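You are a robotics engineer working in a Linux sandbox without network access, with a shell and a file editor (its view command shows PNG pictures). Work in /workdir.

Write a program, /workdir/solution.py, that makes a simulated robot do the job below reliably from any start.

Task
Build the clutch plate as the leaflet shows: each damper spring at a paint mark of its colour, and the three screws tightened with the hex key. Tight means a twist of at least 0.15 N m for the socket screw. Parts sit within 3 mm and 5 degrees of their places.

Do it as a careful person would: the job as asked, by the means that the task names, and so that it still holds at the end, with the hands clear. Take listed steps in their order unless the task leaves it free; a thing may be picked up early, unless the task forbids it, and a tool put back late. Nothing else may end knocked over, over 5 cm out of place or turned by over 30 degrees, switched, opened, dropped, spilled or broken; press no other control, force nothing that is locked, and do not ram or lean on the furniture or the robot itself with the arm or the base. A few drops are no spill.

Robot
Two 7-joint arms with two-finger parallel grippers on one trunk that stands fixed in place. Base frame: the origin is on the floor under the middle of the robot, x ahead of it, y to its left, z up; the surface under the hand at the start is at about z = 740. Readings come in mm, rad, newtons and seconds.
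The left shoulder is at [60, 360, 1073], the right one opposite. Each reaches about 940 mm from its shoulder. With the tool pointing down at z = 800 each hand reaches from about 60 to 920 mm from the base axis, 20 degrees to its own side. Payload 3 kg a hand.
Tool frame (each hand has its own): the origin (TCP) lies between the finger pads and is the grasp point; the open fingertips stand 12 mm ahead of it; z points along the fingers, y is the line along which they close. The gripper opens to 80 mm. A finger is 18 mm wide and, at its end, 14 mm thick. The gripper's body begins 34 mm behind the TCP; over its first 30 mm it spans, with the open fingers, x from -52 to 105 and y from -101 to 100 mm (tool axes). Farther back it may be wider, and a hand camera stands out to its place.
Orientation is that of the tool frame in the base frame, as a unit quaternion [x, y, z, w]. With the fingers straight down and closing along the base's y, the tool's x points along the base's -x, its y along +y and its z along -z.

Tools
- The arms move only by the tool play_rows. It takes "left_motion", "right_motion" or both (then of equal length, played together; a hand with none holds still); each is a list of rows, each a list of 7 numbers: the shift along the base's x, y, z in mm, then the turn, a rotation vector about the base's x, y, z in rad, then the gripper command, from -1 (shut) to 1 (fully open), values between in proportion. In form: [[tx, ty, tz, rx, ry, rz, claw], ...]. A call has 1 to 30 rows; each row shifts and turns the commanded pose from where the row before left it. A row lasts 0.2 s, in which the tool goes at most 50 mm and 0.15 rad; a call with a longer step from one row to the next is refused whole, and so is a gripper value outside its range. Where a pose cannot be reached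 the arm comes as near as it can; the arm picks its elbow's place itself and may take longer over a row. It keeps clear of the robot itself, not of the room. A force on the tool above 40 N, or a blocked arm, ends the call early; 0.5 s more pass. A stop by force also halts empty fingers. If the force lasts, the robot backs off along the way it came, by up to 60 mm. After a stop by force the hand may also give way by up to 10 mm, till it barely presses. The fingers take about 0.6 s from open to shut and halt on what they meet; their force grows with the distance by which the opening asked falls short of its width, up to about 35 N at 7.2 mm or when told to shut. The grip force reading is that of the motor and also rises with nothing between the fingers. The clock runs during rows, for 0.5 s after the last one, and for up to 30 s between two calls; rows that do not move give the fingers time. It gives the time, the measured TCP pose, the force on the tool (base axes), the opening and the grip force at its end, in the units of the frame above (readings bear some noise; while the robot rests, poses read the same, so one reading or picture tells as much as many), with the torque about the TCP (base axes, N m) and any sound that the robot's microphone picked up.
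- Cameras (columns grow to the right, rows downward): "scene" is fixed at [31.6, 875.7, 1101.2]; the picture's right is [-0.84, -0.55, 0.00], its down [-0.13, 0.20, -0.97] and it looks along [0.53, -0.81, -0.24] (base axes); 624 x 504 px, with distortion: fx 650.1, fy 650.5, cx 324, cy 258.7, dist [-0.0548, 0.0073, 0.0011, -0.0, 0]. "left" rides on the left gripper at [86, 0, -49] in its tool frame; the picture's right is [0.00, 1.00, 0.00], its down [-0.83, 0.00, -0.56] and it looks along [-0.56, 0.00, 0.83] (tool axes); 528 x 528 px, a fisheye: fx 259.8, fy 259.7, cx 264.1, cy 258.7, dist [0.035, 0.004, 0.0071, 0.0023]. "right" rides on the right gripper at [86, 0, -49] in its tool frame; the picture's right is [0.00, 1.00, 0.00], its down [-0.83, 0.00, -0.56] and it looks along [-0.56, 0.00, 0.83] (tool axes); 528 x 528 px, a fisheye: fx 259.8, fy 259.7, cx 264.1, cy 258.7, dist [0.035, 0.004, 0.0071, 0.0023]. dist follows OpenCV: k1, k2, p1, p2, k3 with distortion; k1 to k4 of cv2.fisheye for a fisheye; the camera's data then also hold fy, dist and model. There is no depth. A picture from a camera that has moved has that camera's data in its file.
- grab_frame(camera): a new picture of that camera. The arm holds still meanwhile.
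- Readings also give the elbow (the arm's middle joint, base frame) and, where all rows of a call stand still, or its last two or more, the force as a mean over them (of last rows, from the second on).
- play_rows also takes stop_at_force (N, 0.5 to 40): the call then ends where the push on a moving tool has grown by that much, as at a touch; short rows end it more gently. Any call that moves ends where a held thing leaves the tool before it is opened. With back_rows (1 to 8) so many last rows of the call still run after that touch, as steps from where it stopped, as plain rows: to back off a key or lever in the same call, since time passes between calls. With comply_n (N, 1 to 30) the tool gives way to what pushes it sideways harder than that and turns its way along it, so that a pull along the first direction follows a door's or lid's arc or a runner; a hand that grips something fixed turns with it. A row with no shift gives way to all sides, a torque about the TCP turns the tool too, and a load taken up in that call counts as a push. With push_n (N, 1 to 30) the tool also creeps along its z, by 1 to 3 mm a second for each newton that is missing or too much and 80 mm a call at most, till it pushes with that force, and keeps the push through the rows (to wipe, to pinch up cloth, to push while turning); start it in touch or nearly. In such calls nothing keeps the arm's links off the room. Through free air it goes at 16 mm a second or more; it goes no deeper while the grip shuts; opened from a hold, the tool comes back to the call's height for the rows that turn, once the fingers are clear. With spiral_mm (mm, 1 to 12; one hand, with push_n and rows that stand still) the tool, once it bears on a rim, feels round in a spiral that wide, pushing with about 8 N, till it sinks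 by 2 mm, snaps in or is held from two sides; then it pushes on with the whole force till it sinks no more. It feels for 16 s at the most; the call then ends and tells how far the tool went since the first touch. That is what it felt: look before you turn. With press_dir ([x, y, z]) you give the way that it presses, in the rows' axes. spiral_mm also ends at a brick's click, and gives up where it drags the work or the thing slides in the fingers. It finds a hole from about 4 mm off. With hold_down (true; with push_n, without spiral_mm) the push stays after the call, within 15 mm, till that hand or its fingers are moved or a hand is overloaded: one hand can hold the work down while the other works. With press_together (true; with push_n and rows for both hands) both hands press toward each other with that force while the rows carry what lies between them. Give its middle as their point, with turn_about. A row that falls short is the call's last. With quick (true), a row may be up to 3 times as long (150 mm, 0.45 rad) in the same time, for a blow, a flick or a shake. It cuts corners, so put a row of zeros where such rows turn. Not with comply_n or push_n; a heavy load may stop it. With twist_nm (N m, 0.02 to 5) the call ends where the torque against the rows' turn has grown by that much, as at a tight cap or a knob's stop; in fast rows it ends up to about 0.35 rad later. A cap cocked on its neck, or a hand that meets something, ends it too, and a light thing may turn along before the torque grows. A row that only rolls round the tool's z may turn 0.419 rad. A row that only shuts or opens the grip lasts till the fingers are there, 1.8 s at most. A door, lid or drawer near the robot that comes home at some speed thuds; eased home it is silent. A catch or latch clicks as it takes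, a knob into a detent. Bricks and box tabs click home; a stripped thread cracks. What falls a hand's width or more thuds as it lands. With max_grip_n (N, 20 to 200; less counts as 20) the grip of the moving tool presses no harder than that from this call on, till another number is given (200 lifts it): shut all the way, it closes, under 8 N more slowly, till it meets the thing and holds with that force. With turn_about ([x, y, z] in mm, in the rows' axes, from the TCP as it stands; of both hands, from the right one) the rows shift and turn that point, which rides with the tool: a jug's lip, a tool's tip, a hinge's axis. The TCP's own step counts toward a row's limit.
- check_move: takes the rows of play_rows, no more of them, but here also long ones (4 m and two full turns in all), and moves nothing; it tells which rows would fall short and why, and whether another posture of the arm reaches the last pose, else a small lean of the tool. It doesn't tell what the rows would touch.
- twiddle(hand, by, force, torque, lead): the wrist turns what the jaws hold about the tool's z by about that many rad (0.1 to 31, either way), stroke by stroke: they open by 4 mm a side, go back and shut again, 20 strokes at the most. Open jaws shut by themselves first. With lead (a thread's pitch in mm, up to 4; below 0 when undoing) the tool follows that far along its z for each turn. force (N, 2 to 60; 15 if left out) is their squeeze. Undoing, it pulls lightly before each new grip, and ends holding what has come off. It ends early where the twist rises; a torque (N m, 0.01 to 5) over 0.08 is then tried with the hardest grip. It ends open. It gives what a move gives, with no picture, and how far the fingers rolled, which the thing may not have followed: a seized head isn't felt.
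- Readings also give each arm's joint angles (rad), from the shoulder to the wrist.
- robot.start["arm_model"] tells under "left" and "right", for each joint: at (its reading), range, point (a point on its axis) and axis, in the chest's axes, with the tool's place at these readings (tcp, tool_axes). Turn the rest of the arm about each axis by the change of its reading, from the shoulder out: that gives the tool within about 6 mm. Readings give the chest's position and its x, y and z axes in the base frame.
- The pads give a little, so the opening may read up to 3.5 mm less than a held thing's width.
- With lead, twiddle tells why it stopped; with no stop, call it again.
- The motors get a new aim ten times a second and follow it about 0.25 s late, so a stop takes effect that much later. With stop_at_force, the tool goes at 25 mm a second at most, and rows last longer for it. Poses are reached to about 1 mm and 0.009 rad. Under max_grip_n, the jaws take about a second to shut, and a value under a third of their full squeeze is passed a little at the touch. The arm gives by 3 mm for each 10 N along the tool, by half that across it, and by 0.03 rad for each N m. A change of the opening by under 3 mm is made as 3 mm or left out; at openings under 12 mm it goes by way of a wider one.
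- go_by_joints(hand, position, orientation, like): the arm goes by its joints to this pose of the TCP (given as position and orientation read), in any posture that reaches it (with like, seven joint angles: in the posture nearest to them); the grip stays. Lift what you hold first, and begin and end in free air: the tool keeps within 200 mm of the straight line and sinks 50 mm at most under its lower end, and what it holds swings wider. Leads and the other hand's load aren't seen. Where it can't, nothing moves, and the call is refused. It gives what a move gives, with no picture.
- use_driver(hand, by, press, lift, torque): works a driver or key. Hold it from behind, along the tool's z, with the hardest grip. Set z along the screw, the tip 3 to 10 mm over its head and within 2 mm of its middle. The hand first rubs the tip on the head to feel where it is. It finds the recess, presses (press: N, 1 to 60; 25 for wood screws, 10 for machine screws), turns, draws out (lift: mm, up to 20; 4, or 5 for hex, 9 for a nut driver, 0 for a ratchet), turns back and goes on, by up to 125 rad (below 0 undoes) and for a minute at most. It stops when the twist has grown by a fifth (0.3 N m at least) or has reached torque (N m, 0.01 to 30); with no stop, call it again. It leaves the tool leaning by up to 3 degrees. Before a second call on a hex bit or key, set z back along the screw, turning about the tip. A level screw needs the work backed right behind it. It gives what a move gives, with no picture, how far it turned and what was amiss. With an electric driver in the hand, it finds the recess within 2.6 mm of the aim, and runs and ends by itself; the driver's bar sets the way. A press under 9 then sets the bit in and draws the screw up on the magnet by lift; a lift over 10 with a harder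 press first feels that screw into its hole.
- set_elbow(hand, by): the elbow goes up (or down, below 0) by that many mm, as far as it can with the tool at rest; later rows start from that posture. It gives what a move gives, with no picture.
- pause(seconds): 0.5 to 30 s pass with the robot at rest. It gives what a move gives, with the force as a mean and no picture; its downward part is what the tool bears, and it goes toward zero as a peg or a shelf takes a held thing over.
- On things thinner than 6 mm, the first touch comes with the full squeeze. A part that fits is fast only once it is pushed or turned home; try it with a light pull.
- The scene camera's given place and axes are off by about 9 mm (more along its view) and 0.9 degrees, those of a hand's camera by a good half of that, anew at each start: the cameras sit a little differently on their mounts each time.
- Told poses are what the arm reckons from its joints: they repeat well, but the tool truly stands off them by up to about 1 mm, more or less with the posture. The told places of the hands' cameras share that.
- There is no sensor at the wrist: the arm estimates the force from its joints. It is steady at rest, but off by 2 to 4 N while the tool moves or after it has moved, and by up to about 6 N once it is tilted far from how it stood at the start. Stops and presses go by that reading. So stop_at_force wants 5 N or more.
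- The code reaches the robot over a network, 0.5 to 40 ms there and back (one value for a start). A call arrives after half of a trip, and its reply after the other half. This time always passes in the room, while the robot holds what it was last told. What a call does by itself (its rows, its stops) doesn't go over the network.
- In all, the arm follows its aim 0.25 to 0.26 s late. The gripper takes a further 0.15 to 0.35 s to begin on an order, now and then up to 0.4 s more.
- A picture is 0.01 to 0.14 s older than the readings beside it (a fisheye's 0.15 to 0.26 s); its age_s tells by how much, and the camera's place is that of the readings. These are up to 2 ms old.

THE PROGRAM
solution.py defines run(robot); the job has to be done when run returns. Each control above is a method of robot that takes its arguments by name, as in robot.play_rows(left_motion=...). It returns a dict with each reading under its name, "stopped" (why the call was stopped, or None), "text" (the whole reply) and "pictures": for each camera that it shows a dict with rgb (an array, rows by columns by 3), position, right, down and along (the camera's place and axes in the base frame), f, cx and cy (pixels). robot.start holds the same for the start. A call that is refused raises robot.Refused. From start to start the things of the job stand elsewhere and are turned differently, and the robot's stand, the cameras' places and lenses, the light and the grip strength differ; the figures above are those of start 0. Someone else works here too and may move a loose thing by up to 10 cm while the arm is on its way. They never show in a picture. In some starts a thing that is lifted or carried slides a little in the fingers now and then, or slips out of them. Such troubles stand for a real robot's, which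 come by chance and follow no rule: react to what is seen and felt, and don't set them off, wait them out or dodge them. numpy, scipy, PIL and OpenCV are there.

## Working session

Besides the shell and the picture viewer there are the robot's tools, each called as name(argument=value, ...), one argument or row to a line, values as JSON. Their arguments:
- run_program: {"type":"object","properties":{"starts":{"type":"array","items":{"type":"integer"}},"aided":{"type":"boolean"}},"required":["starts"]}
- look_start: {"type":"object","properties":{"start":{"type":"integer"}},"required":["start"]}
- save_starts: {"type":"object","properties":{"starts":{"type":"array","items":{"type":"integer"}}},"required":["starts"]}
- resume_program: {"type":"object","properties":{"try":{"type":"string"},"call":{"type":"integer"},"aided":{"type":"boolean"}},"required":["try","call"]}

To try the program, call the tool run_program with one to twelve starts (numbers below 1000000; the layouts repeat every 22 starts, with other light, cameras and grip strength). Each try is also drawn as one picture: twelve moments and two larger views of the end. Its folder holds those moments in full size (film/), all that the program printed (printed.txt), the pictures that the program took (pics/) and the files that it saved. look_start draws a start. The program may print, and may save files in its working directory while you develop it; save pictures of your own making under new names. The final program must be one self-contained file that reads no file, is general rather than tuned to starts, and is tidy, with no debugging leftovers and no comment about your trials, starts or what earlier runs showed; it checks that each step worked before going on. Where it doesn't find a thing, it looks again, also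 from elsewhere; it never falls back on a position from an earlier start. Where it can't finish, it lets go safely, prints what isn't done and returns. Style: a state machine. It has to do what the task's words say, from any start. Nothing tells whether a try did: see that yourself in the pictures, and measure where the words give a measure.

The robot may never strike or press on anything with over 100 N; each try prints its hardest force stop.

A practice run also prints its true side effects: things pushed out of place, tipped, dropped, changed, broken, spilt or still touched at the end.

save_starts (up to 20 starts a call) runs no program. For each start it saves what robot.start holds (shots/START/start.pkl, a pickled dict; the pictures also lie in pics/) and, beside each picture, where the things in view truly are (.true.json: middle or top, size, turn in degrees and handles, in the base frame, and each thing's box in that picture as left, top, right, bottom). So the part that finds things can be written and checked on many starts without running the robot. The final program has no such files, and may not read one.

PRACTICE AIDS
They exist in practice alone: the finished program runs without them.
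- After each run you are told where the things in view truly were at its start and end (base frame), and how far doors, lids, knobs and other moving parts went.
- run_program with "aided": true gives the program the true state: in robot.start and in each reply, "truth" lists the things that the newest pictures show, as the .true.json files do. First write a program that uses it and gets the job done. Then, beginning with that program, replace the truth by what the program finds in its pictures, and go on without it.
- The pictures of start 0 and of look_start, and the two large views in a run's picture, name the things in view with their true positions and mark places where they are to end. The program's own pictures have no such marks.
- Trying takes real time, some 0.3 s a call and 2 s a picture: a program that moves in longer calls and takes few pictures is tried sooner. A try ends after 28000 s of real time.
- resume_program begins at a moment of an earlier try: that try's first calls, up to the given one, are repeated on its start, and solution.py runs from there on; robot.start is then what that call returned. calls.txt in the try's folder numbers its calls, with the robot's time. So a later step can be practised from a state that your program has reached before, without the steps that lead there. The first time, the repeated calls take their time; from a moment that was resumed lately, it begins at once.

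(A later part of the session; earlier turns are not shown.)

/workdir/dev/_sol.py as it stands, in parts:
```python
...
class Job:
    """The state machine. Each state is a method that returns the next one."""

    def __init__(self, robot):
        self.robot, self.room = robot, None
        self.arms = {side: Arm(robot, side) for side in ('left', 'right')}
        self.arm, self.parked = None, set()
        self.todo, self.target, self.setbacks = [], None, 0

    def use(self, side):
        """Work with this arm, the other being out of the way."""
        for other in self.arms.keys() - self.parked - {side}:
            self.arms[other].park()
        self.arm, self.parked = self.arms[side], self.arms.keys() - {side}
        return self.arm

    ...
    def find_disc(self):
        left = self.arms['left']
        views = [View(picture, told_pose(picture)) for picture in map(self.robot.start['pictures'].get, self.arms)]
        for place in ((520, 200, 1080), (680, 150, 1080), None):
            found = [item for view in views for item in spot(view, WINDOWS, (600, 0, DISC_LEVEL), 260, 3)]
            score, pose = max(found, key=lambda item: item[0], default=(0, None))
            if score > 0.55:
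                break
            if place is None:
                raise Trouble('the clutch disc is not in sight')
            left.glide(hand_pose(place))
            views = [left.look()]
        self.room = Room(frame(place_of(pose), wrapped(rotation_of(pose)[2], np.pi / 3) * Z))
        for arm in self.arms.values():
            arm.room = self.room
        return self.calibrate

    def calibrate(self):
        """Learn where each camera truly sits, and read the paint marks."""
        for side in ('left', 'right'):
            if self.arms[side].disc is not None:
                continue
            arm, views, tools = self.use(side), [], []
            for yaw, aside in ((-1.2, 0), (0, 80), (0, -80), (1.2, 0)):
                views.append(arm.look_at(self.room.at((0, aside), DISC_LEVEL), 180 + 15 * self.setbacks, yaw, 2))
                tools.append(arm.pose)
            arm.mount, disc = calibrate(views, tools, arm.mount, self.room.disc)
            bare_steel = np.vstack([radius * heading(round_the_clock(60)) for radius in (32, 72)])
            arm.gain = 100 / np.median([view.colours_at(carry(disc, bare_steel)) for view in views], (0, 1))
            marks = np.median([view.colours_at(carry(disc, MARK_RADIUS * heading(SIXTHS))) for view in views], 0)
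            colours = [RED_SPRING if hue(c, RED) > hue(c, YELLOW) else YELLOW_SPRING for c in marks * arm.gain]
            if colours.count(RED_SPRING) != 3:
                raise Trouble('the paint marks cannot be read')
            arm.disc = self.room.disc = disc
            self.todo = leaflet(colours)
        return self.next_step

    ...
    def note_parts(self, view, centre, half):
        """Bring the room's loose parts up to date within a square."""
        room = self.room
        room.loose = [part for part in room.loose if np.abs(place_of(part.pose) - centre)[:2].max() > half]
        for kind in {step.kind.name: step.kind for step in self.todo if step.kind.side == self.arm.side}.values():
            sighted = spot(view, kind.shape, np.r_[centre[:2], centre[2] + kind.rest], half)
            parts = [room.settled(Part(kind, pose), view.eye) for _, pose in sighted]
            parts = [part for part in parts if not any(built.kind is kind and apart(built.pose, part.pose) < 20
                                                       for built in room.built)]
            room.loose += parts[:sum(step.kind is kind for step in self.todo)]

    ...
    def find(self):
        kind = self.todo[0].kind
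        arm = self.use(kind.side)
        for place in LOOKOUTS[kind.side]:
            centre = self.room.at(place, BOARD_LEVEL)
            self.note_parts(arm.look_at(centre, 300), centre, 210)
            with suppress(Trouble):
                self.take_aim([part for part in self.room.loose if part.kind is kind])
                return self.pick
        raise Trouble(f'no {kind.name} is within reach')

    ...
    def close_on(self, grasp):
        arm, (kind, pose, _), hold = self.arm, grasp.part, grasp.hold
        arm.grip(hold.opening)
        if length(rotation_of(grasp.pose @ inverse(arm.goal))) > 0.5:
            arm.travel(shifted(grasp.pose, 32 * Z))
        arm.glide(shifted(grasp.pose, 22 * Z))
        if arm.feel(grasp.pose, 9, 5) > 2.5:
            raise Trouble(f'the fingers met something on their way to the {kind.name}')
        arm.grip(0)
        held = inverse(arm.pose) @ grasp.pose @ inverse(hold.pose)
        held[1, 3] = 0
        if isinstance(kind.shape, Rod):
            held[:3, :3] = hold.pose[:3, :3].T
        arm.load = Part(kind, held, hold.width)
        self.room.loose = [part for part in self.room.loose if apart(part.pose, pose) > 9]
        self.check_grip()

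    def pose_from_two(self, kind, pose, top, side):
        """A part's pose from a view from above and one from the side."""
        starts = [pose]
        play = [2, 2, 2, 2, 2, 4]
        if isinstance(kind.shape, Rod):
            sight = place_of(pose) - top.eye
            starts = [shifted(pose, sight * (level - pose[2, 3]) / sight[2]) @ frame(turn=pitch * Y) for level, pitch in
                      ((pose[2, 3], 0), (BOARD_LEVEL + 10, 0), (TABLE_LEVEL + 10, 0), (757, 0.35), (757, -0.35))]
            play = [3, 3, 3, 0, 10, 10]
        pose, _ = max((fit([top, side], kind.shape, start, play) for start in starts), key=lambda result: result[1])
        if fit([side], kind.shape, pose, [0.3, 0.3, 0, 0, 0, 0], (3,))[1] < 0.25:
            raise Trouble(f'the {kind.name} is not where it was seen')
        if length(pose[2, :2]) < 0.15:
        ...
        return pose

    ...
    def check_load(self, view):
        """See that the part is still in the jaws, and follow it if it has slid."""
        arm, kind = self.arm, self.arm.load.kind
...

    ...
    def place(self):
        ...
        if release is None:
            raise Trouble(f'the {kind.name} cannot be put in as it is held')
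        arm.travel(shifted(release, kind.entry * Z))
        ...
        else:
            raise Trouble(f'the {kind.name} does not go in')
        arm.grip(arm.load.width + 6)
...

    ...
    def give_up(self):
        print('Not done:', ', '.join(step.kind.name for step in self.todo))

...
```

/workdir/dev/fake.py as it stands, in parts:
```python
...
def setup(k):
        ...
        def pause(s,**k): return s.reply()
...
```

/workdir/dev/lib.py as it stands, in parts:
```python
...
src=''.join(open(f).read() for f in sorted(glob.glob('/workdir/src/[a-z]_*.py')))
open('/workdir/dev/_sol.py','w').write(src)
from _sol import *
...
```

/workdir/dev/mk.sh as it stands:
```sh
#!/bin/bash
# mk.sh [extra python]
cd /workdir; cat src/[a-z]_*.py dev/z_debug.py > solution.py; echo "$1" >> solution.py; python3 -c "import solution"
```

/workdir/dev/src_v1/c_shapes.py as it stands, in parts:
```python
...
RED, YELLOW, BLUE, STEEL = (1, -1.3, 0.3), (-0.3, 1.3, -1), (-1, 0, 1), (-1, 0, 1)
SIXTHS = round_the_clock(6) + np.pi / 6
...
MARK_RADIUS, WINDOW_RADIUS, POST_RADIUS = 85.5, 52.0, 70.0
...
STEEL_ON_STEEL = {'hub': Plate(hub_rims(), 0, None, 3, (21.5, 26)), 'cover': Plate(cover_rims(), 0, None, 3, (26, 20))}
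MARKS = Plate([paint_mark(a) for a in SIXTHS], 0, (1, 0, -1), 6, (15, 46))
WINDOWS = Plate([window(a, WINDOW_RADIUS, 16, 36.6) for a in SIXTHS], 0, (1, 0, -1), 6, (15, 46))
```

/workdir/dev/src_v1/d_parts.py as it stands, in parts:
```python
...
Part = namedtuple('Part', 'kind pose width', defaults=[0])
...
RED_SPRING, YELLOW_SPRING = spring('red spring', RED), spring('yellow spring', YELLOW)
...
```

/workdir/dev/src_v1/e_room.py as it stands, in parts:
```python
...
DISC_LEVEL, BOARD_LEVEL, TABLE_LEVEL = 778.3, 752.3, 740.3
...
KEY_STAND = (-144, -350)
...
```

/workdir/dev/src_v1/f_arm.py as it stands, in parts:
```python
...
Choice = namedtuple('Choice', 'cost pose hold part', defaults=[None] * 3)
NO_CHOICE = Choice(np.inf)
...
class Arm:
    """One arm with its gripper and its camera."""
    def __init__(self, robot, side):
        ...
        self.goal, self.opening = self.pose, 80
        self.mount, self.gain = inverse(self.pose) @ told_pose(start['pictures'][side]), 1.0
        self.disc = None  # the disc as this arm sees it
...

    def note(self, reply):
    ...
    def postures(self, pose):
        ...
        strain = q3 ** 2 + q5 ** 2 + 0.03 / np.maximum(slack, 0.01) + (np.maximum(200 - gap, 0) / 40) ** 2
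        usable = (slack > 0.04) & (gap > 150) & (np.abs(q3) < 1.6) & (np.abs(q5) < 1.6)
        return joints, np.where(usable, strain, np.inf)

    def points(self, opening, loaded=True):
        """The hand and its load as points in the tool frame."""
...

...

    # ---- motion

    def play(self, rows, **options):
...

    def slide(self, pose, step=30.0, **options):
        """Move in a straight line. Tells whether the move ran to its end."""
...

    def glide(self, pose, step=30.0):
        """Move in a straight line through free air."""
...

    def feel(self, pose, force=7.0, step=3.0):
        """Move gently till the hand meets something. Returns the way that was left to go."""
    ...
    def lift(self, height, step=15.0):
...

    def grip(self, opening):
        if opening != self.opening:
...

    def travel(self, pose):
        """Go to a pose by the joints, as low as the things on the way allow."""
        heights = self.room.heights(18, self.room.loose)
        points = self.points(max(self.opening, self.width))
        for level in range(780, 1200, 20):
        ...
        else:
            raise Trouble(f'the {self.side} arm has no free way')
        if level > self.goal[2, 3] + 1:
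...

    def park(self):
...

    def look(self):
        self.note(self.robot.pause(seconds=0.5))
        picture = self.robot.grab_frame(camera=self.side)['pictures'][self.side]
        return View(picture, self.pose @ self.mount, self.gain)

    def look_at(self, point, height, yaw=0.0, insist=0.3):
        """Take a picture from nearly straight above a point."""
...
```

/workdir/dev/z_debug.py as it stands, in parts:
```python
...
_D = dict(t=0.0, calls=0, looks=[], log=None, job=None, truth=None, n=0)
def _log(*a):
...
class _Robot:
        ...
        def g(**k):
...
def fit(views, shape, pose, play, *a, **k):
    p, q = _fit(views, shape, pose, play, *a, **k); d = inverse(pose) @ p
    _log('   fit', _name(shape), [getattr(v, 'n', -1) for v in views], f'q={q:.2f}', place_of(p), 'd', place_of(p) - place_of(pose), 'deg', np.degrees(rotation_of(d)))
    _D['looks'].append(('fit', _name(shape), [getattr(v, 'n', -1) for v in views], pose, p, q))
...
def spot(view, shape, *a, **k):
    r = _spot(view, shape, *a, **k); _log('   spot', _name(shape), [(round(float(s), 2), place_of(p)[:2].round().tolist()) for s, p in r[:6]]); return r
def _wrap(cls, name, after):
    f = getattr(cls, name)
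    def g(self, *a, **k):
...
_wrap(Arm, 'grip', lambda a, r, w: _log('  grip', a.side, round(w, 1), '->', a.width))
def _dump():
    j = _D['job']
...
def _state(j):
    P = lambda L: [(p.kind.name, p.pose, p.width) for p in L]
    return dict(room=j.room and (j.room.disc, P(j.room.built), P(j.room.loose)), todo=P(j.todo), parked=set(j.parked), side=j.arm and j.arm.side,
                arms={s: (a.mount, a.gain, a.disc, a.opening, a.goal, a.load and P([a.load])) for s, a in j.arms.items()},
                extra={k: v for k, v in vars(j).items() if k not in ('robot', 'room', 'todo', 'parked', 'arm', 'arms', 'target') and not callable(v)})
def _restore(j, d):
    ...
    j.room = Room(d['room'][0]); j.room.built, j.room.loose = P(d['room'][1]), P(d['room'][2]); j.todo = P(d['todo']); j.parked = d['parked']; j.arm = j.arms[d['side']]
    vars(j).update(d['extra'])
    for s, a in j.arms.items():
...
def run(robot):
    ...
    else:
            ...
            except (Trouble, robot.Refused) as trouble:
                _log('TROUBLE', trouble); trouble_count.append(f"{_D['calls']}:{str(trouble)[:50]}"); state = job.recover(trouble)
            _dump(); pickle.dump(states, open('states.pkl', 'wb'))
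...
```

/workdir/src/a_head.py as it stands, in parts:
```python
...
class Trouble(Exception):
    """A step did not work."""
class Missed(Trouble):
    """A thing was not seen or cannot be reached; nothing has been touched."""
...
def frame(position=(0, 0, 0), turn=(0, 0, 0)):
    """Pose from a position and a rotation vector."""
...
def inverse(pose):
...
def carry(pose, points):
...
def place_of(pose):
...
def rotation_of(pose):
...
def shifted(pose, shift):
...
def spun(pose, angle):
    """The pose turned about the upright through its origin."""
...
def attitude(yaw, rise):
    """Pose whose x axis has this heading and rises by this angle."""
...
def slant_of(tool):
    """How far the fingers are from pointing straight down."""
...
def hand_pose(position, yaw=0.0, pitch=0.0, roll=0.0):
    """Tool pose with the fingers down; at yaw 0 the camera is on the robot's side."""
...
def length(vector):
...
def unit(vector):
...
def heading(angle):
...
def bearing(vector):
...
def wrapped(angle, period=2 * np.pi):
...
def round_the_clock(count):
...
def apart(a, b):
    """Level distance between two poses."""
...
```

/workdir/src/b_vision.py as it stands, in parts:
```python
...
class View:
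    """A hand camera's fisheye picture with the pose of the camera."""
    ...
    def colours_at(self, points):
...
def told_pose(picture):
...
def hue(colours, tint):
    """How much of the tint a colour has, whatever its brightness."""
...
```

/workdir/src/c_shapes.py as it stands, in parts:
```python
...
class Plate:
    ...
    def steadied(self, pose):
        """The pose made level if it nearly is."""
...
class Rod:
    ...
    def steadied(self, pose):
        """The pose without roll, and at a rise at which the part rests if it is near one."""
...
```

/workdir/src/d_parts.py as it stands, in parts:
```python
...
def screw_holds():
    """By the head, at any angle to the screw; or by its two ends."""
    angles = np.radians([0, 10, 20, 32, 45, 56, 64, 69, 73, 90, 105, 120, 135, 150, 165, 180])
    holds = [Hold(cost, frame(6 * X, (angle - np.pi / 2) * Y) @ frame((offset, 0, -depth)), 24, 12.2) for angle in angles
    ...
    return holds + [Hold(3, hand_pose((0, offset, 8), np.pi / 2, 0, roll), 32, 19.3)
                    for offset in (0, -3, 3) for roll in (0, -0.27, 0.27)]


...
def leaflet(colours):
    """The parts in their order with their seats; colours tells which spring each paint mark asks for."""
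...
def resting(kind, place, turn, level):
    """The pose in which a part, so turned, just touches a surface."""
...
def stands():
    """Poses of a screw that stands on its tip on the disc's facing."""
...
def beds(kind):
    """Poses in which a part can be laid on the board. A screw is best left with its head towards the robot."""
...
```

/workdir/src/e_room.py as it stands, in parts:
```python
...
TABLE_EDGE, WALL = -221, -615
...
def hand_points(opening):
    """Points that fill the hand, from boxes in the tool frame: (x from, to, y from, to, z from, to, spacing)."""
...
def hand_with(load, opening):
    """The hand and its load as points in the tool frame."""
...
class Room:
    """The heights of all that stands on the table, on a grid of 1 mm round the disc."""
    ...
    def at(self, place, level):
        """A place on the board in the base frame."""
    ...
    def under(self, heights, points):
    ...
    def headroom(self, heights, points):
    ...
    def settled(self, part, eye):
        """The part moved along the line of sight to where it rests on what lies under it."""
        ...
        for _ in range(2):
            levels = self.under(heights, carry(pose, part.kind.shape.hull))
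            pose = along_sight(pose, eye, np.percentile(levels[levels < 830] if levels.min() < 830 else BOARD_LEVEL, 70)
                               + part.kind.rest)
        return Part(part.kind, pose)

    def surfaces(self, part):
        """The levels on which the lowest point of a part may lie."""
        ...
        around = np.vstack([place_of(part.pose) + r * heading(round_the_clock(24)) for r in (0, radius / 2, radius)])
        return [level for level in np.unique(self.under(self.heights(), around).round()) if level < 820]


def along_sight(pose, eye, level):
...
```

```bash
cd /workdir && python3 - <<'E'
def sub(path, old, new, n=1):
    s=open(path).read(); assert s.count(old)>=1, (path, old); open(path,'w').write(s.replace(old,new,n))
R='src/e_room.py'
sub(R,'''            levels = self.under(heights, carry(pose, part.kind.shape.hull))
            pose = along_sight(pose, eye, np.percentile(levels[levels < 830] if levels.min() < 830 else BOARD_LEVEL, 70)
                               + part.kind.rest)
''','''            level = np.percentile(self.under(heights, carry(pose, part.kind.shape.hull)), 70)
            pose = along_sight(pose, eye, level + part.kind.rest)
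''')
sub(R,'''        return [level for level in np.unique(self.under(self.heights(), around).round()) if level < 820]
''','''        levels, counts = np.unique(self.under(self.heights(), around).round(), return_counts=True)
        return levels[counts > 2]
''')
F='src/f_arm.py'
s=open(F).read()
a=s.index('    def points(self'); b=s.index('    # ---- motion')
s=s[:a]+'''    def points(self):
        return hand_with(self.load, max(self.opening, self.width))

    def choose(self, options, points, maps):
        """The cheapest of the choices that the arm reaches and where these points of the hand have room."""
        options = [choice._replace(cost=choice.cost + 4 * slant_of(choice.pose))
                   for choice in options if slant_of(choice.pose) < 1.32]
        best = NO_CHOICE
        for choice in sorted(options, key=cost_of):
            if choice.cost >= best.cost:
                break
            cloud = carry(choice.pose, points)
            cost = choice.cost + min([np.inf] + [crowding for heights, crowding in maps
                                                 if self.room.headroom(heights, cloud) > 0.2])
            if cost < best.cost:
                cost += max(self.postures(shifted(choice.pose, lift * Z))[1].min() for lift in (0, 45))
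                best = min(best, choice._replace(cost=cost), key=cost_of)
        return best

    def stroke(self, pose, heights):
        """The widest clockwise turn about the upright through the tool: the pose that it begins in, and its angle."""
        poses, joints = [spun(pose, -angle) for angle in round_the_clock(36)], np.full((36, 7), np.nan)
        for index, turned_pose in enumerate(poses):
            postures, strains = self.postures(turned_pose)
            if strains.min() < 2.5 and self.room.headroom(heights, carry(turned_pose, hand_points(24))) > 0.2:
                joints[index] = postures[strains.argmin()]
        links = (np.abs(np.roll(joints, -1, 0) - joints).max(1) < 0.4) & (np.abs(joints[:, 6]) < 2.6)
        runs = [np.argmin(np.r_[np.roll(links, -index), False]) for index in range(36)]
        return poses[np.argmax(runs)], max(runs) * np.pi / 18

'''+s[b:]
s=s.replace('''        usable = (slack > 0.04) & (gap > 150) & (np.abs(q3) < 1.6) & (np.abs(q5) < 1.6)
''','''        wrist = v + self.pivots[0]
        clear = (gap > 150) & (wrist[:, 2] > np.where(length(wrist - self.room.at(KEY_STAND, 860)) < 130, 940, 880))
        usable = (slack > 0.04) & clear & (np.abs(q3) < 1.6) & (np.abs(q5) < 1.6)
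''')
a=s.index('    def slide(self'); b=s.index('    def glide(')
s=s[:a]+'''    def follow(self, poses, **options):
        """Move through the poses, a row each. Tells whether the move ran to its end."""
        rows = [np.r_[place_of(after) - place_of(before), rotation_of(after @ inverse(before))]
                for before, after in zip([self.goal, *poses], poses)]
        self.goal = poses[-1]
        return self.play(rows, **options)

    def slide(self, pose, step=30.0, **options):
        """Move in a straight line."""
        shift, turn = place_of(pose) - place_of(self.goal), rotation_of(pose @ inverse(self.goal))
        count = int(np.ceil(max(length(shift) / step, length(turn) / 0.14, 1)))
        return self.follow([frame(place_of(self.goal) + share * shift, share * turn) @ frame(-place_of(self.goal)) @ self.goal
                            for share in np.arange(1, count + 1) / count], **options)

    def turn(self, angle, lead=0.0, step=0.14, **options):
        """Turn clockwise about the upright through the tool, sinking by the lead for each full turn."""
        count = int(np.ceil(abs(angle) / step))
        return self.follow([shifted(spun(self.goal, -part), -lead * part / (2 * np.pi) * Z)
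                            for part in angle * np.arange(1, count + 1) / count], **options)

'''+s[b:]
s=s.replace("points = self.points(max(self.opening, self.width))","points = self.points()")
s=s.replace("raise Trouble(f'the {self.side} arm has no free way')","raise Missed(f'the {self.side} arm has no free way')")
a=s.index('    def look_at(')
s=s[:a]+'''    def look_at(self, point, height, yaw=0.0, insist=0.3, slant=0.2, aside=0.0):
        """Take a picture of a point from a height; slant and aside set the camera off, as shares of the height."""
        options = []
        for turn in wrapped(round_the_clock(12)):
            sight = carry(frame(turn=(yaw + turn) * Z), (slant, aside, -1))
            for pitch, roll, _ in [0 * Z, *0.2 * heading(round_the_clock(8)), *0.4 * heading(round_the_clock(8))]:
                pose = hand_pose(point - height * sight, yaw + turn, pitch, roll) @ frame(-place_of(self.mount))
                askew = np.arccos(min(1, unit(sight) @ (pose @ self.mount)[:3, 2]))
                cost = insist * abs(turn) + 2 * np.hypot(pitch, roll) + 20 * max(0, askew - 0.55)
                options += [Choice(cost + back / 25, shifted(pose, -back * sight)) for back in (0, 50)]
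        pose = self.choose(options, self.points(), self.room.maps(self.room.loose, [20])).pose
        if pose is None:
            raise Missed(f'the {self.side} camera cannot be brought there')
        self.travel(pose)
        return self.look()


'''
open(F,'w').write(s)
E
cat > src/h_job.py <<'E'
# ---------------------------------------------------------------- the job

LOOKOUTS = {'left': [(-50, 310), (60, 400), (-120, 420), (-20, 0), (-120, 150), (-70, -200)],
            'right': [(-70, -240), (60, -340), (-120, -380), (-20, 0), (-120, -100), (-70, 200)]}
SEARCH = [0 * X, *0.8 * heading(round_the_clock(4) + np.pi / 2), *1.5 * heading(round_the_clock(8))]
FINGER_TURNS = 4.3 * 2 * np.pi
TWIST = 0.4


def measure(room, part, views):
    """The pose of a part from several views; the first of them gave its rough place."""
    shape, eye = part.kind.shape, views[0].eye
    pose, share = fit(views, shape, part.pose, shape.play)
    if share < shape.sure:
        turns = [frame(turn=rotation_of(part.pose)) @ lean for lean in (frame(), *shape.leans)]
        starts = [along_sight(frame(place_of(part.pose)) @ turn, eye, resting(part.kind, 0 * Z, turn, level)[2, 3])
                  for level in room.surfaces(part) for turn in turns]
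        rough = sorted((fit(views, shape, start, shape.play, (6, 3)) for start in starts), key=lambda item: -item[1])
        fine = [fit(views, shape, start, shape.play) for start, _ in rough[:4]]
        pose, share = max([(pose, share), *fine], key=lambda item: item[1])
    return confirm(Part(part.kind, pose), views)


def confirm(part, views):
    """The part at its pose of rest, if the last view still shows it there."""
    shape = part.kind.shape
    pose = fit(views, shape, shape.steadied(part.pose), [1, 1, 1, 0, 0, 0], (3, 2))[0]
    if fit(views[-1:], shape, pose, [0.3, 0.3, 0.3, 0, 0, 0], (3,))[1] < 0.25:
        raise Missed(f'the {part.kind.name} is not where it was seen')
    return Part(part.kind, pose)


class Job:
    """The state machine. Each state is a method that returns the next one."""

    def __init__(self, robot):
        self.robot, self.room = robot, None
        self.arms = {side: Arm(robot, side) for side in ('left', 'right')}
        self.arm, self.parked = None, set()
        self.todo, self.untightened = [], []
        self.step = None  # the step whose seat the part in hand goes to
        self.target, self.views = None, []  # the grasp that is planned, and the views that it rests on
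        self.setbacks, self.failed_grasps, self.lost_at = 0, [], None

    def use(self, side):
        """Work with this arm, the other being out of the way."""
        for other in self.arms.keys() - self.parked - {side}:
            self.arms[other].park()
        self.arm, self.parked = self.arms[side], self.arms.keys() - {side}
        if self.arm.disc is not None:
            self.room.disc = self.arm.disc
        return self.arm

    # ---- getting ready

    def find_disc(self):
        left = self.arms['left']
        views = [View(picture, told_pose(picture)) for picture in map(self.robot.start['pictures'].get, self.arms)]
        for place in ((520, 200, 1080), (680, 150, 1080), None):
            found = [item for view in views for item in spot(view, WINDOWS, (600, 0, DISC_LEVEL), 260, 3)]
            score, pose = max(found, key=lambda item: item[0], default=(0, None))
            if score > 0.55:
                break
            if place is None:
                raise Trouble('the clutch disc is not in sight')
            left.glide(hand_pose(place))
            views = [left.look()]
        self.room = Room(frame(place_of(pose), wrapped(rotation_of(pose)[2], np.pi / 3) * Z))
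        for arm in self.arms.values():
            arm.room = self.room
        return self.calibrate

    def calibrate(self):
        """Learn where each camera truly sits, and read the paint marks."""
        for side in ('left', 'right'):
            if self.arms[side].disc is not None:
                continue
            arm, views, tools = self.use(side), [], []
            for yaw, slant, aside in ((-1.2, 0.2, 0), (0, 0.35, 0.4), (0, 0.35, -0.4), (1.2, 0.2, 0)):
                views.append(arm.look_at(place_of(self.room.disc), 180 + 15 * self.setbacks, yaw, 2, slant, aside))
                tools.append(arm.pose)
            arm.mount, disc = calibrate(views, tools, arm.mount, self.room.disc)
            bare_steel = np.vstack([radius * heading(round_the_clock(60)) for radius in (32, 72)])
            arm.gain = 100 / np.median([view.colours_at(carry(disc, bare_steel)) for view in views], (0, 1))
            marks = np.median([view.colours_at(carry(disc, MARK_RADIUS * heading(SIXTHS))) for view in views], 0)
            colours = [RED_SPRING if hue(c, RED) > hue(c, YELLOW) else YELLOW_SPRING for c in marks * arm.gain]
            if colours.count(RED_SPRING) != 3:
                raise Trouble('the paint marks cannot be read')
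            arm.disc = self.room.disc = disc
            self.room.built = [Part(KEY, disc @ KEY_IN_STAND)]
            self.todo = leaflet(colours)
        return self.next_step

    def next_step(self):
        self.setbacks, self.failed_grasps = 0, []
        if self.todo and self.todo[0].kind is KEY:
            self.room.loose += [part for part in self.room.built if part.kind is KEY]
            self.room.built = [part for part in self.room.built if part.kind is not KEY]
        return self.find if self.todo else self.finish

    # ---- planning

    def grasp(self, part):
        """The easiest grasp of a part that also lets the hand do the next thing with it."""
        arm, kind, best = self.arm, part.kind, NO_CHOICE
        maps = self.room.maps([other for other in self.room.loose if apart(other.pose, part.pose) > 9])
        for hold in kind.holds:
            poses = [part.pose @ turn @ hold.pose for turn in kind.alike]
            options = [Choice(hold.cost + self.reluctance(pose), pose, hold, part) for pose in poses if slant_of(pose) < 0.9]
            choice = arm.choose(options, hand_points(hold.opening), maps)
            if choice.cost < best.cost:
                load = Part(kind, inverse(hold.pose), hold.width)
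                on_stand = part.pose[2, 0] > 0.99 and part.pose[2, 3] > DISC_LEVEL
                cost = choice.cost + self.release(load, best.cost - choice.cost, not on_stand).cost
                best = min(best, choice._replace(cost=cost + (self.effort(load) if kind is KEY else 0)), key=cost_of)
        return best

    def reluctance(self, pose):
        """A cost for turning the hand far, and for a grasp that has failed before."""
        def turn_to(other):
            return length(rotation_of(pose @ inverse(other)))
        return 0.1 * turn_to(self.arm.goal) + sum(4 for other in self.failed_grasps
                                                  if apart(pose, other) < 4 and turn_to(other) < 0.2)

    def release(self, load, limit=np.inf, may_rest=True):
        """The easiest pose from which a load can be let go: on its seat, or a screw also where it can be taken better."""
        kind = load.kind
        steps = [step for step in self.todo if step.kind is SCREW] if kind is SCREW else self.todo[:1]
        options = [Choice(extra / 4, shifted(self.arm.disc @ step.pose, (kind.drop + extra) * Z) @ turn @ inverse(load.pose),
                          part=step) for step in steps for turn in kind.alike for extra in (0, 2, 6)]
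        options = [choice for choice in options if slant_of(choice.pose) < 0.45]
        best = self.arm.choose(options, hand_points(round(load.width + 4)), self.room.maps(margins=[1]))
        best = best._replace(cost=best.cost - 4)
        if kind is SCREW and may_rest:
            for rests in (stands(), beds(SCREW)):
                if min(cost for cost, _ in rests) < min(best.cost, limit):
                    best = min(best, self.put_down(load, rests), key=cost_of)
        return best

    def put_down(self, load, rests):
        """The easiest pose in which a load can be put down in one of these ways."""
        options = [Choice(cost, shifted(self.arm.disc @ rest, Z) @ turn @ inverse(load.pose))
                   for cost, rest in rests for turn in load.kind.alike]
        return self.arm.choose(options, hand_with(load, load.width + 12), self.room.maps(self.room.loose, (20, 6)))

    def over_screw(self, screw, load):
        """The hand's pose with the key's tip on a screw's head."""
        return frame(place_of(screw) + (10 + KEY_LENGTH) * Z) @ inverse(load.pose)

    def effort(self, load):
        """A cost for the strokes that the key, so held, needs at the screws."""
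        heights = self.room.heights(4)
        angles = [self.arm.stroke(self.over_screw(screw, load), heights)[1] for screw in self.untightened]
        return sum(4 / angle if angle > 1.3 else 50 for angle in angles)

    def take_aim(self, part):
        self.target = self.grasp(part)
        if self.target is NO_CHOICE:
            raise Missed(f'the {part.kind.name} cannot be grasped there')
        return self.target

    # ---- finding and taking a part

    def note_parts(self, view, centre, half):
        """Bring the room's loose parts up to date within a square."""
        room, wanted = self.room, [step.kind for step in self.todo]
        kinds = {kind.name: kind for kind in wanted if kind is wanted[0] or kind.side == self.arm.side and kind is not KEY}
        room.loose = [part for part in room.loose
                      if part.kind.name not in kinds or np.abs(place_of(part.pose) - centre)[:2].max() > half]
        for kind in kinds.values():
            middle = np.r_[centre[:2], centre[2] + kind.rest]
            sighted = dark_spots(view, middle, half) if kind is SCREW else spot(view, kind.shape, middle, half)
            parts = [room.settled(Part(kind, pose), view.eye) for _, pose in sighted]
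            room.loose += [part for part in parts if self.is_new(part)][:wanted.count(kind) + 2 * (kind is SCREW)]

    def is_new(self, part):
        """Whether what was sighted lies on the table and is none of the things known."""
        x, y, _ = carry(inverse(self.room.disc), place_of(part.pose))
        known = [(other, 20 if part.kind is not SCREW else 12) for other in self.room.built if other.kind is part.kind]
        if part.kind is SCREW:
            known += [(other, length(other.kind.shape.hull).max() + 6) for other in self.room.loose if other.kind is not SCREW]
        return TABLE_EDGE + 4 < x < 175 and all(apart(other.pose, part.pose) > radius for other, radius in known)

    def survey(self, centre):
        y = carry(inverse(self.room.disc), centre)[1]
        arm = self.use(self.arm.side if abs(y) < 160 else 'left' if y > 0 else 'right')
        self.note_parts(arm.look_at(centre, 300), centre, 210)

    def find(self):
        """Look for the next part, farther and farther afield, till one is found that a hand can take."""
        kind, tried = self.todo[0].kind, []
        lookouts = [self.lost_at, *[self.room.at(place, BOARD_LEVEL) for place in LOOKOUTS[kind.side]]]
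        self.lost_at = None
        for centre in lookouts:
            if centre is not None:
                with suppress(Missed):
                    self.survey(centre)
            for side in sorted(self.arms, key=lambda side: side != kind.side):
                parts = [part for part in self.room.loose if part.kind is kind
                         and not any(side == other and apart(pose, part.pose) < 10 for other, pose in tried)]
                if parts:
                    self.use(side)
                for grasp, part in sorted(zip(map(self.grasp, parts), parts), key=lambda item: item[0].cost):
                    tried.append((side, part.pose))
                    with suppress(Missed):
                        self.inspect(part, grasp)
                        return self.pick
        raise Trouble(f'no {kind.name} is within reach')

    def inspect(self, part, grasp):
        """Look at a part from close by and plan its grasp."""
        arm, room, (kind, pose, _) = self.arm, self.room, part
        yaw = 0 if grasp is NO_CHOICE or kind is SCREW else bearing(-grasp.pose[:3, 0])
        self.views = [arm.look_at(place_of(pose), 150, yaw)]
        self.note_parts(self.views[0], place_of(pose) - kind.rest * Z, 50)
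        near = [part for part in room.loose if part.kind is kind and apart(part.pose, pose) < 22]
        if not near:
            raise Missed(f'the {kind.name} is not where it was seen')
        part = min(near, key=lambda part: apart(part.pose, pose))
        if kind is SCREW or grasp is NO_CHOICE or self.setbacks:
            self.views.append(arm.look_at(place_of(part.pose), 110, bearing(-arm.goal[:3, 0]) + 0.5, slant=0.75))
            part = measure(room, part, self.views)
        else:
            part = Part(kind, fit(self.views, kind.shape, part.pose, [4, 4, 0, 0, 0, 10])[0])
        self.take_aim(part)

    def pick(self):
        arm, grasp = self.arm, self.target
        kind = grasp.part.kind
        arm.grip(grasp.hold.opening)
        arm.travel(shifted(grasp.pose, 32 * Z))
        views = [*self.views, arm.look()]
        if len(views) > 2:
            part = confirm(Part(kind, fit(views, kind.shape, grasp.part.pose, kind.shape.play, (3, 2))[0]), views)
        else:
            part = measure(self.room, grasp.part, views)
        self.close_on(self.take_aim(part))
        arm.lift(45 if kind is KEY else 30)
        self.check_load(arm.look())
        return self.tighten if kind is KEY and self.untightened else self.place

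    def close_on(self, grasp):
        arm, (kind, pose, _), hold = self.arm, grasp.part, grasp.hold
        arm.grip(hold.opening)
        if length(rotation_of(grasp.pose @ inverse(arm.goal))) > 0.5:
            arm.travel(shifted(grasp.pose, 32 * Z))
        arm.glide(shifted(grasp.pose, 22 * Z))
        self.failed_grasps.append(grasp.pose)
        if arm.feel(grasp.pose, 9, 5) > 2.5:
            raise Trouble(f'the fingers met something on their way to the {kind.name}')
        arm.grip(0)
        if abs(arm.width - hold.width) > 2.5:
            arm.grip(hold.opening)
            raise Trouble(f'the jaws did not close rightly on the {kind.name}')
        self.failed_grasps.pop()
        held = inverse(arm.pose) @ grasp.pose @ inverse(hold.pose)
        held[1, 3] = 0
        if isinstance(kind.shape, Rod):
            held[:3, :3] = hold.pose[:3, :3].T
        arm.load = Part(kind, held, hold.width)
        self.room.loose = [part for part in self.room.loose if apart(part.pose, pose) > 9]

    def check_load(self, view):
        """See that the part is still in the jaws, and follow it if it has slid."""
        arm, kind = self.arm, self.arm.load.kind
        if abs(arm.width - arm.load.width) > 2.5:
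            raise Trouble(f'the {kind.name} is no longer rightly in the jaws')
        pose, share = fit([view], kind.shape, arm.pose @ arm.load.pose, [2, 2, 2, 3, 3, 3])

    # ---- putting a part in

    def place(self):
        arm, kind = self.arm, self.arm.load.kind
        release = self.release(arm.load)
        if release.pose is None:
            raise Trouble(f'the {kind.name} cannot be put in as it is held')
        if release.part is None:
            self.set_down(release.pose)
            return self.find
        self.step = release.part
        arm.travel(shifted(release.pose, kind.entry * Z))
        view = arm.look()
        self.check_load(view)
        disc, _ = fit([view], MARKS, arm.disc, [1, 1, 0, 0, 0, 0], (3, 2))
        height = kind.entry
        for offset in SEARCH:
            aim = shifted(release.pose @ frame(offset), place_of(disc) - place_of(arm.disc))
            arm.glide(shifted(aim, height * Z))
            left = arm.feel(shifted(aim, -0.5 * Z))
            if left < 2.5:
                break
            height = left + 3
            arm.lift(4)
        else:
            raise Trouble(f'the {kind.name} does not go in')
        self.let_go(6)
        return self.run_down if kind is SCREW else self.check

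    def let_go(self, play):
        arm = self.arm
        arm.grip(arm.load.width + play)
        arm.load = None
        arm.lift(30)

    def set_down(self, pose):
        """Put the load down on a free place."""
        arm, load = self.arm, self.arm.load
        self.setbacks += 0.5
        arm.travel(shifted(pose, 12 * Z))
        self.check_load(arm.look())
        arm.feel(shifted(pose, -5 * Z), 6, 2)
        self.room.loose.insert(0, Part(load.kind, arm.pose @ load.pose))
        self.let_go(12)

    def check(self):
        arm, (kind, seat, _) = self.arm, self.step
        seat = arm.disc @ seat
        if kind.pat:
            opening, top = kind.pat
            pose = frame(place_of(seat) + (top + 12) * Z, rotation_of(arm.goal))
            arm.grip(opening)
            arm.glide(shifted(pose, 12 * Z))
            arm.feel(shifted(pose, -6 * Z), 10)
            arm.lift(25)
        view = arm.look_at(place_of(seat), 130, bearing(-arm.goal[:3, 0]))
        disc, _ = fit([view], MARKS, arm.disc, [1, 1, 0, 0, 0, 1], (3, 2))
        pose, share = fit([view], STEEL_ON_STEEL.get(kind.name, kind.shape), disc @ self.step.pose, [1, 1, 2, 2, 2, 2])
        return self.tick_off(seat)

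    def tick_off(self, pose):
        self.room.built.append(Part(self.step.kind, pose))
        self.todo = [step for step in self.todo if step is not self.step]
        return self.next_step

    # ---- the screws

    def run_down(self):
        """Start the screw with the fingers and run it most of the way down."""
        arm, seat = self.arm, self.arm.disc @ self.step.pose
        screw, _ = fit([arm.look()], SCREW.shape, seat, [0, 1, 1, 0, 0, 0], (3, 2))
        start, angle = arm.stroke(hand_pose(place_of(screw) + 15 * Z), self.room.heights(4))
        if angle < 1:
            raise Trouble('the hand cannot turn the screw there')
        count = int(np.ceil(FINGER_TURNS / angle))
        angle = FINGER_TURNS / count
        arm.grip(22)
        arm.travel(shifted(start, 20 * Z))
        arm.feel(start, 9, 5)
        for index in range(count):
            if index:
                arm.grip(22)
                arm.turn(-angle, step=0.4)
            arm.grip(0)
            arm.turn(angle, LEAD, 0.4)
        fast = arm.feel(shifted(arm.goal, 6 * Z), 7, 1) > 1.5
        arm.grip(22)
        arm.lift(30)
        screw = shifted(screw, -LEAD * FINGER_TURNS / (2 * np.pi) * Z)
        fit([arm.look()], SCREW.shape, screw, [2, 0, 0, 0, 0, 0], (4, 2))
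        self.untightened.append(screw)
        return self.tick_off(screw)

    def follow_key(self, view):
        """See how the key sits in the jaws."""
        arm = self.arm
        shaft, _ = fit([view], Key.shaft, arm.pose @ arm.load.pose @ UPRIGHT, [0, 0, 0, 0, 3, 3], (10, 6, 3, 2))
        arm.load = arm.load._replace(pose=inverse(arm.pose) @ shaft @ inverse(UPRIGHT))

    def tighten(self):
        arm, screw = self.arm, self.untightened[0]
        self.follow_key(arm.look())
        start, angle = arm.stroke(self.over_screw(screw, arm.load), self.room.heights(4))
        arm.travel(shifted(start, 8 * Z))
        view = arm.look()
        self.follow_key(view)
        fit([view], SCREW.shape, screw, [0, 1, 1, 0, 0, 0], (3, 2))
        return None

    # ---- trouble and the end

    def recover(self):
        """Free the hand, put down what it may still hold, and take up the step again."""
        arm = self.arm
        if any(other.disc is None for other in self.arms.values()):
            return self.calibrate if self.room else self.give_up
        arm.wait(1)
        if arm.load and arm.width < 3:
            self.lost_at = np.r_[place_of(arm.pose)[:2], BOARD_LEVEL]
            arm.load = None
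        arm.slide(shifted(arm.goal, 30 * Z), 10)
        if arm.load:
            arm.load = arm.load._replace(width=arm.width)
            pose = self.put_down(arm.load, beds(arm.load.kind)).pose
            if pose is None:
                return self.give_up
            self.set_down(pose)
        return self.find

    def give_up(self):
        print('Not done:', ', '.join(step.kind.name for step in self.todo))

    def finish(self):
        self.arm.park()


def run(robot):
    job = Job(robot)
    state = job.find_disc
    while state:
        try:
            state = state()
        except (Trouble, robot.Refused):
            job.setbacks += 1
            state = job.recover if job.setbacks < 7 else job.give_up
E
python3 - <<'E'
def sub(path, old, new, n=1):
    s=open(path).read(); assert s.count(old)>=1, (path, old); open(path,'w').write(s.replace(old,new,n))
F='/workdir/src/f_arm.py'
sub(F,'''    def look(self):
        self.note(self.robot.pause(seconds=0.5))
''','''    def look(self):
        self.wait(0.5)
''')
sub(F,'''    def grip(self''','''    def wait(self, seconds):
        self.note(self.robot.pause(seconds=seconds))

    def grip(self''')
D='/workdir/dev/z_debug.py'
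sub(D,'''_log('TROUBLE', trouble); trouble_count.append(f"{_D['calls']}:{str(trouble)[:50]}"); state = job.recover(trouble)''',
'''_log('TROUBLE', trouble); trouble_count.append(f"{_D['calls']}:{str(trouble)[:50]}"); job.setbacks += 1; state = job.recover if job.setbacks < 7 else job.give_up''')
sub(D,'''    _log('   fit', _name''','''    if a and a[0] == (6, 3): return p, q
    _log('   fit', _name''')
sub(D,'''def _wrap(''','''_dark = dark_spots
def dark_spots(view, *a):
    r = _dark(view, *a); _log('   dark', [(round(float(s), 2), place_of(p)[:2].round().tolist()) for s, p in r[:7]]); return r
_mi = Missed.__init__
def _missed(s, *a): _mi(s, *a); _log('  MISSED', *a)
Missed.__init__ = _missed
def _wrap(''')
sub(D,'''def _dump(''','''_wrap(Arm, 'turn', lambda a, r, ang, *x, **k: _log('  turn', round(ang, 2), 'off', place_of(a.pose) - place_of(a.goal), 'z', a.pose[2, 3], 'F', _D['reply'][a.side + '_ft_force'], 'M', _D['reply'][a.side + '_moment'], 'w', a.width, 'q7', a.joints[6]))
_wrap(Job, 'take_aim', lambda j, r, p: _log('  aim', p.kind.name, place_of(p.pose), 'axis', np.degrees([bearing(p.pose[:3, 0]), np.arcsin(p.pose[2, 0] * .99999)]), 'cost %.1f' % r.cost, 'hold', [h is r.hold for h in p.kind.holds].index(True), 'slant', round(np.degrees(slant_of(r.pose))), 'truth', [(t['centre'], t['tilt']) for t in (_D['truth'] or []) if t['name'].split()[-1] == p.kind.name.split()[-1] and length(t['centre'] - place_of(p.pose)) < 25]))
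def _dump(''')
sub(D,"'arms', 'target')","'arms', 'target', 'views', 'step')")
sub(D,"todo=P(j.todo),","todo=P(j.todo), step=[s is j.step for s in j.todo],")
sub(D,"    vars(j).update(d['extra'])","    vars(j).update(d['extra']); j.step = next((s for s, f in zip(j.todo, d['step']) if f), None)")
E
sed -n 1,40p src/f_arm.py >/dev/null; dev/mk.sh && echo ok
```

```text
ok
```

```bash
cd /workdir && python3 - <<'E'
def sub(path, old, new, n=1):
    s=open(path).read(); assert s.count(old)>=1, (path, old); open(path,'w').write(s.replace(old,new,n))
H='src/h_job.py'
sub(H,'''self.room.maps(margins=[1]))
        best = best._replace(cost=best.cost - 4)
''','''[(self.room.heights(1), 0)])
''')
E
cd dev && cat > t24.py <<'E'
from fake import *
deg=lambda p:round(np.degrees(slant_of(p)))
for k in map(int,sys.argv[1:]):
    job,r,C,T=setup(k); room=job.room; room.loose=[]; t0=time.time()
    room.built+=[Part(p.kind,room.disc@p.pose) for p in job.todo[:-4]]; job.todo=job.todo[-4:]
    out=f'{k}'
    for t in T:
        if 'screw' not in t['name']: continue
        out+=f" | t{t['tilt']}"
        for yaw in ((0,) if t['tilt'] in(0,180) else (np.pi,) if t['tilt']>100 else (0,) if t['tilt']<50 else (np.pi/2,-np.pi/2)):
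            part=Part(SCREW,frame(np.array(t['centre'])+.3*Z)@attitude(yaw,np.radians(90-t['tilt'])))
            for side in('right','left'):
                job.arm=job.arms[side]; g=job.grasp(part)
                if g.pose is not None:
                    rel=job.release(Part(SCREW,inverse(g.hold.pose),g.hold.width)); i=[h is g.hold for h in SCREW.holds].index(True)
                    out+=f" {side[0]}:{g.cost:.0f} h{i//4}.{i%4} s{deg(g.pose)}>{deg(rel.pose)}{'seat' if rel.part else 'stand' if rel.cost<14 else 'bed'}"; break
            else: out+=' NONE'
    job.arm=job.arms['right']; job.untightened=[room.disc@s.pose for s in job.todo[:3]]; H=room.heights(4)
    out+=' || '+' '.join(f"{np.degrees(job.arms[s].stroke(hand_pose(place_of(p)+15*Z),H)[1]):.0f}" for s in('right','left') for p in job.untightened)
    job.todo=job.todo[3:]; job.next_step(); g=job.grasp(room.loose[0]); load=Part(KEY,inverse(g.hold.pose),15)
    out+=f" key s{deg(g.pose)} "+' '.join(f"{np.degrees(job.arm.stroke(job.over_screw(p,load),H)[1]):.0f}" for p in job.untightened)
    print(out,round(time.time()-t0),flush=True)
E
(python3 t24.py 0 1 2 3 4 5 6 7 8 9 10 > o1 2>&1 & python3 t24.py 11 12 13 14 15 16 17 18 19 20 21 > o2 2>&1; wait; cat o1 o2)
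```

```text
Traceback (most recent call last):
  File "/workdir/dev/t24.py", line 1, in <module>
    from fake import *
  File "/workdir/dev/fake.py", line 2, in <module>
    from lib import *
  File "/workdir/dev/lib.py", line 7, in <module>
    np.set_printoptions(precision=2,suppress=True,linewidth=200)
    ^^
NameError: name 'np' is not defined. Did you mean: 'up'?
11 | t74 NONE NONE | t89 NONE NONE | t0 r:16 h3.0 s32>32stand || 270 270 270 280 280 280 key s0 270 270 270 11
12 | t0 r:1 h0.1 s0>0seat | t0 r:1 h0.1 s0>0seat | t180 NONE || 270 270 270 280 280 280 key s10 280 280 270 6
13 | t90 NONE NONE | t74 NONE NONE | t0 r:18 h3.2 s32>32stand || 270 280 270 290 290 280 key s16 260 160 160 7
14 | t0 r:1 h0.1 s0>0seat | t0 r:1 h0.1 s0>0seat | t125 NONE || 270 270 270 290 290 290 key s0 270 260 270 5
15 | t180 NONE | t0 r:1 h0.1 s0>0seat | t0 r:17 h3.2 s32>32stand || 280 270 280 290 290 290 key s10 270 260 270 15
16 | t0 r:1 h0.1 s0>0seat | t74 NONE NONE | t89 NONE NONE || 270 280 280 280 280 280 key s0 270 260 280 20
17 | t85 NONE NONE | t0 r:1 h0.1 s0>0seat | t0 r:16 h3.0 s32>32stand || 280 270 270 290 290 290 key s0 280 260 270 7
18 | t89 r:18 h17.2 s1>0bed r:17 h16.3 s1>0bed | t0 r:1 h0.1 s0>0seat | t0 r:16 h3.0 s32>32stand || 270 270 270 280 280 280 key s0 270 270 270 7
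19 | t0 r:1 h0.1 s0>0seat | t123 r:20 h11.2 s3>30bed | t0 r:16 h3.0 s32>32stand || 270 280 280 280 280 280 key s0 270 260 280 7
20 | t180 NONE | t0 r:1 h0.1 s0>0seat | t0 r:17 h3.2 s32>32stand || 270 270 270 290 290 290 key s0 270 260 270 9
21 | t180 NONE | t0 r:1 h0.1 s0>0seat | t0 r:17 h3.2 s32>32stand || 270 270 270 290 290 290 key s0 270 260 270 10
```

```bash
cd /workdir/dev && sed -i "s|^open('/workdir/dev/_sol.py','w').write(src)|if open('/workdir/dev/_sol.py').read()!=src: open('/workdir/dev/_sol.py','w').write(src)|" lib.py && cat > t25.py <<'E'
from fake import *
job,r,C,T=setup(20); room=job.room; room.loose=[]; job.todo=job.todo[-4:]; arm=job.arm=job.arms['right']
t=[t for t in T if 'screw' in t['name']][0]; print(t)
part=Part(SCREW,frame(np.array(t['centre'])+.3*Z)@attitude(0,-np.pi/2))
hold=SCREW.holds[61]; H=room.heights(1)
for turn in SCREW.alike[::3]:
    p=part.pose@turn@hold.pose; print(place_of(p),slant_of(p),room.headroom(H,carry(p,hand_points(24))),arm.postures(p)[1].min())
print(job.put_down(Part(SCREW,inverse(hold.pose),12),beds(SCREW)).cost)
E
python3 t25.py
```

```text
{'name': 'socket screw', 'centre': [361.0, -152.0, 750.0], 'size': [13.0, 13.0, 20.0], 'yaw': 179.0, 'tilt': 180, 'foot_top_z': [740.0, 760.0], 'box': [-20, 105, -2, 122]}
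[ 361.  -152.   753.6] 0.0 1.300012207031159 0.1117805047156011
[ 361.  -152.   753.6] 0.0 -10.699987792968841 0.11200291563647786
[ 361.  -152.   753.6] 0.0 -10.699987792968841 0.3053706228164741
[ 361.  -152.   753.6] 0.0 -10.699987792968841 0.11176743482185761
[ 361.  -152.   753.6] 0.0 1.300012207031159 0.1119766967602726
[ 361.  -152.   753.6] 0.0 -10.699987792968841 0.1117877827846148
[ 361.  -152.   753.6] 0.0 -10.699987792968841 0.11184952782663374
[ 361.  -152.   753.6] 0.0 -10.699987792968841 0.111866276256716
inf
```

```bash
cd /workdir && python3 - <<'E'
def sub(path, old, new, n=1):
    s=open(path).read(); assert s.count(old)>=1, (path, old); open(path,'w').write(s.replace(old,new,n))
H='src/h_job.py'
sub(H,"shifted(self.arm.disc @ rest, Z)","shifted(self.arm.disc @ rest, 3 * Z)")
sub(H,"arm.feel(shifted(pose, -5 * Z), 6, 2)","arm.feel(shifted(pose, -7 * Z), 6, 2)")
D='src/d_parts.py'
sub(D,"[0, 10, 20, 32, 45,","[0, 10, -10, 20, -20, 32, 45,")
sub(D,"for offset in (0, -3, 3) for roll in (0, -0.27, 0.27)]","for offset in (0, -5, 5) for roll in (0, -0.27, 0.27)]")
E
cd dev; python3 -c "import lib"; (python3 t24.py 0 1 2 3 4 5 6 7 8 9 10 > o1 2>&1 & python3 t24.py 11 12 13 14 15 16 17 18 19 20 21 > o2 2>&1; wait; cat o1 o2)
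```

```text
0 | t180 NONE | t0 r:1 h0.1 s0>0seat | t180 NONE || 280 270 270 290 290 290 key s0 280 260 270 9
1 | t0 r:5 h1.1 s10>10seat | t75 NONE NONE | t0 r:18 h5.2 s32>32stand || 270 280 270 290 290 280 key s16 260 160 160 12
2 | t0 r:1 h0.1 s0>0seat | t0 r:1 h0.1 s0>0seat | t74 NONE NONE || 0 270 280 270 290 0 key s10 100 270 260 12
3 | t0 r:1 h0.1 s0>0seat | t180 NONE | t90 NONE NONE || 270 270 270 280 280 280 key s10 280 280 270 10
4 | t0 r:1 h0.1 s0>0seat | t89 NONE NONE | t89 NONE NONE || 270 270 270 280 280 280 key s10 280 280 270 7
5 | t43 r:23 h11.1 s47>0bed | t89 r:18 h19.2 s1>0bed r:18 h18.3 s1>0bed | t89 NONE NONE || 280 270 270 290 290 290 key s0 280 260 270 5
6 | t89 r:18 h18.3 s1>0bed r:17 h19.2 s1>0bed | t0 r:1 h0.1 s0>0seat | t0 r:15 h5.0 s32>32stand || 270 270 270 270 280 0 key s0 270 270 270 8
7 | t125 r:20 h13.2 s5>30bed | t0 r:1 h0.1 s0>0seat | t75 NONE NONE || 270 270 270 280 280 280 key s10 280 280 270 6
8 | t121 NONE | t0 r:1 h0.1 s0>0seat | t0 r:17 h5.2 s32>32stand || 280 270 280 290 290 290 key s10 270 260 270 8
9 | t89 r:22 h18.3 s1>0bed r:20 h18.3 s15>0bed | t0 r:3 h0.1 s0>0seat | t89 l:19 h18.3 s15>0bed l:18 h19.2 s15>0bed || 270 270 280 280 280 280 key s10 280 170 270 9
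10 | t180 NONE | t89 r:25 h19.2 s1>0bed r:25 h18.3 s1>0bed | t0 r:17 h5.2 s32>32stand || 270 270 280 280 280 280 key s10 280 170 270 9
11 | t74 NONE NONE | t89 NONE NONE | t0 r:16 h5.0 s32>32stand || 270 270 270 280 280 280 key s0 270 270 270 7
12 | t0 r:1 h0.1 s0>0seat | t0 r:1 h0.1 s0>0seat | t180 NONE || 270 270 270 280 280 280 key s10 280 280 270 6
13 | t90 l:21 h19.2 s0>0bed l:21 h18.3 s0>0bed | t74 NONE NONE | t0 r:18 h5.2 s32>32stand || 270 280 270 290 290 280 key s16 260 160 160 9
14 | t0 r:1 h0.1 s0>0seat | t0 r:1 h0.1 s0>0seat | t125 NONE || 270 270 270 290 290 290 key s0 270 260 270 4
15 | t180 NONE | t0 r:1 h0.1 s0>0seat | t0 r:17 h5.2 s32>32stand || 280 270 280 290 290 290 key s10 270 260 270 11
16 | t0 r:1 h0.1 s0>0seat | t74 NONE NONE | t89 NONE NONE || 270 280 280 280 280 280 key s0 270 260 280 19
17 | t85 NONE NONE | t0 r:1 h0.1 s0>0seat | t0 r:16 h5.0 s32>32stand || 280 270 270 290 290 290 key s0 280 260 270 6
18 | t89 r:18 h19.2 s1>0bed r:17 h18.3 s1>0bed | t0 r:1 h0.1 s0>0seat | t0 r:16 h5.0 s32>32stand || 270 270 270 280 280 280 key s0 270 270 270 8
19 | t0 r:1 h0.1 s0>0seat | t123 r:20 h13.2 s3>30bed | t0 r:16 h5.0 s32>32stand || 270 280 280 280 280 280 key s0 270 260 280 7
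20 | t180 NONE | t0 r:1 h0.1 s0>0seat | t0 r:17 h5.2 s32>32stand || 270 270 270 290 290 290 key s0 270 260 270 11
21 | t180 NONE | t0 r:1 h0.1 s0>0seat | t0 r:17 h5.2 s32>32stand || 270 270 270 290 290 290 key s0 270 260 270 9
```

```bash
cd /workdir && dev/mk.sh "
def HOOK(job, state):
    if state.__name__ != 'calibrate': return state
    arm = job.arms['left']; sc = job.robot.start['pictures']['scene']
    eye = np.array(sc['position']); d = unit(np.array(sc['along']) * [1, 1, 0])
    out = []
    for yaw, z in ((bearing(d) + np.pi / 2, -70), (bearing(d), -70)):
        arm.grip(24); arm.travel(hand_pose(eye + 470 * d + z * Z, yaw)); arm.wait(1)
        out.append((arm.pose, job.robot.grab_frame(camera='scene')['pictures']['scene']))
    pickle.dump(out, open('hand.pkl', 'wb'))
"
```

```text
(no output)
```

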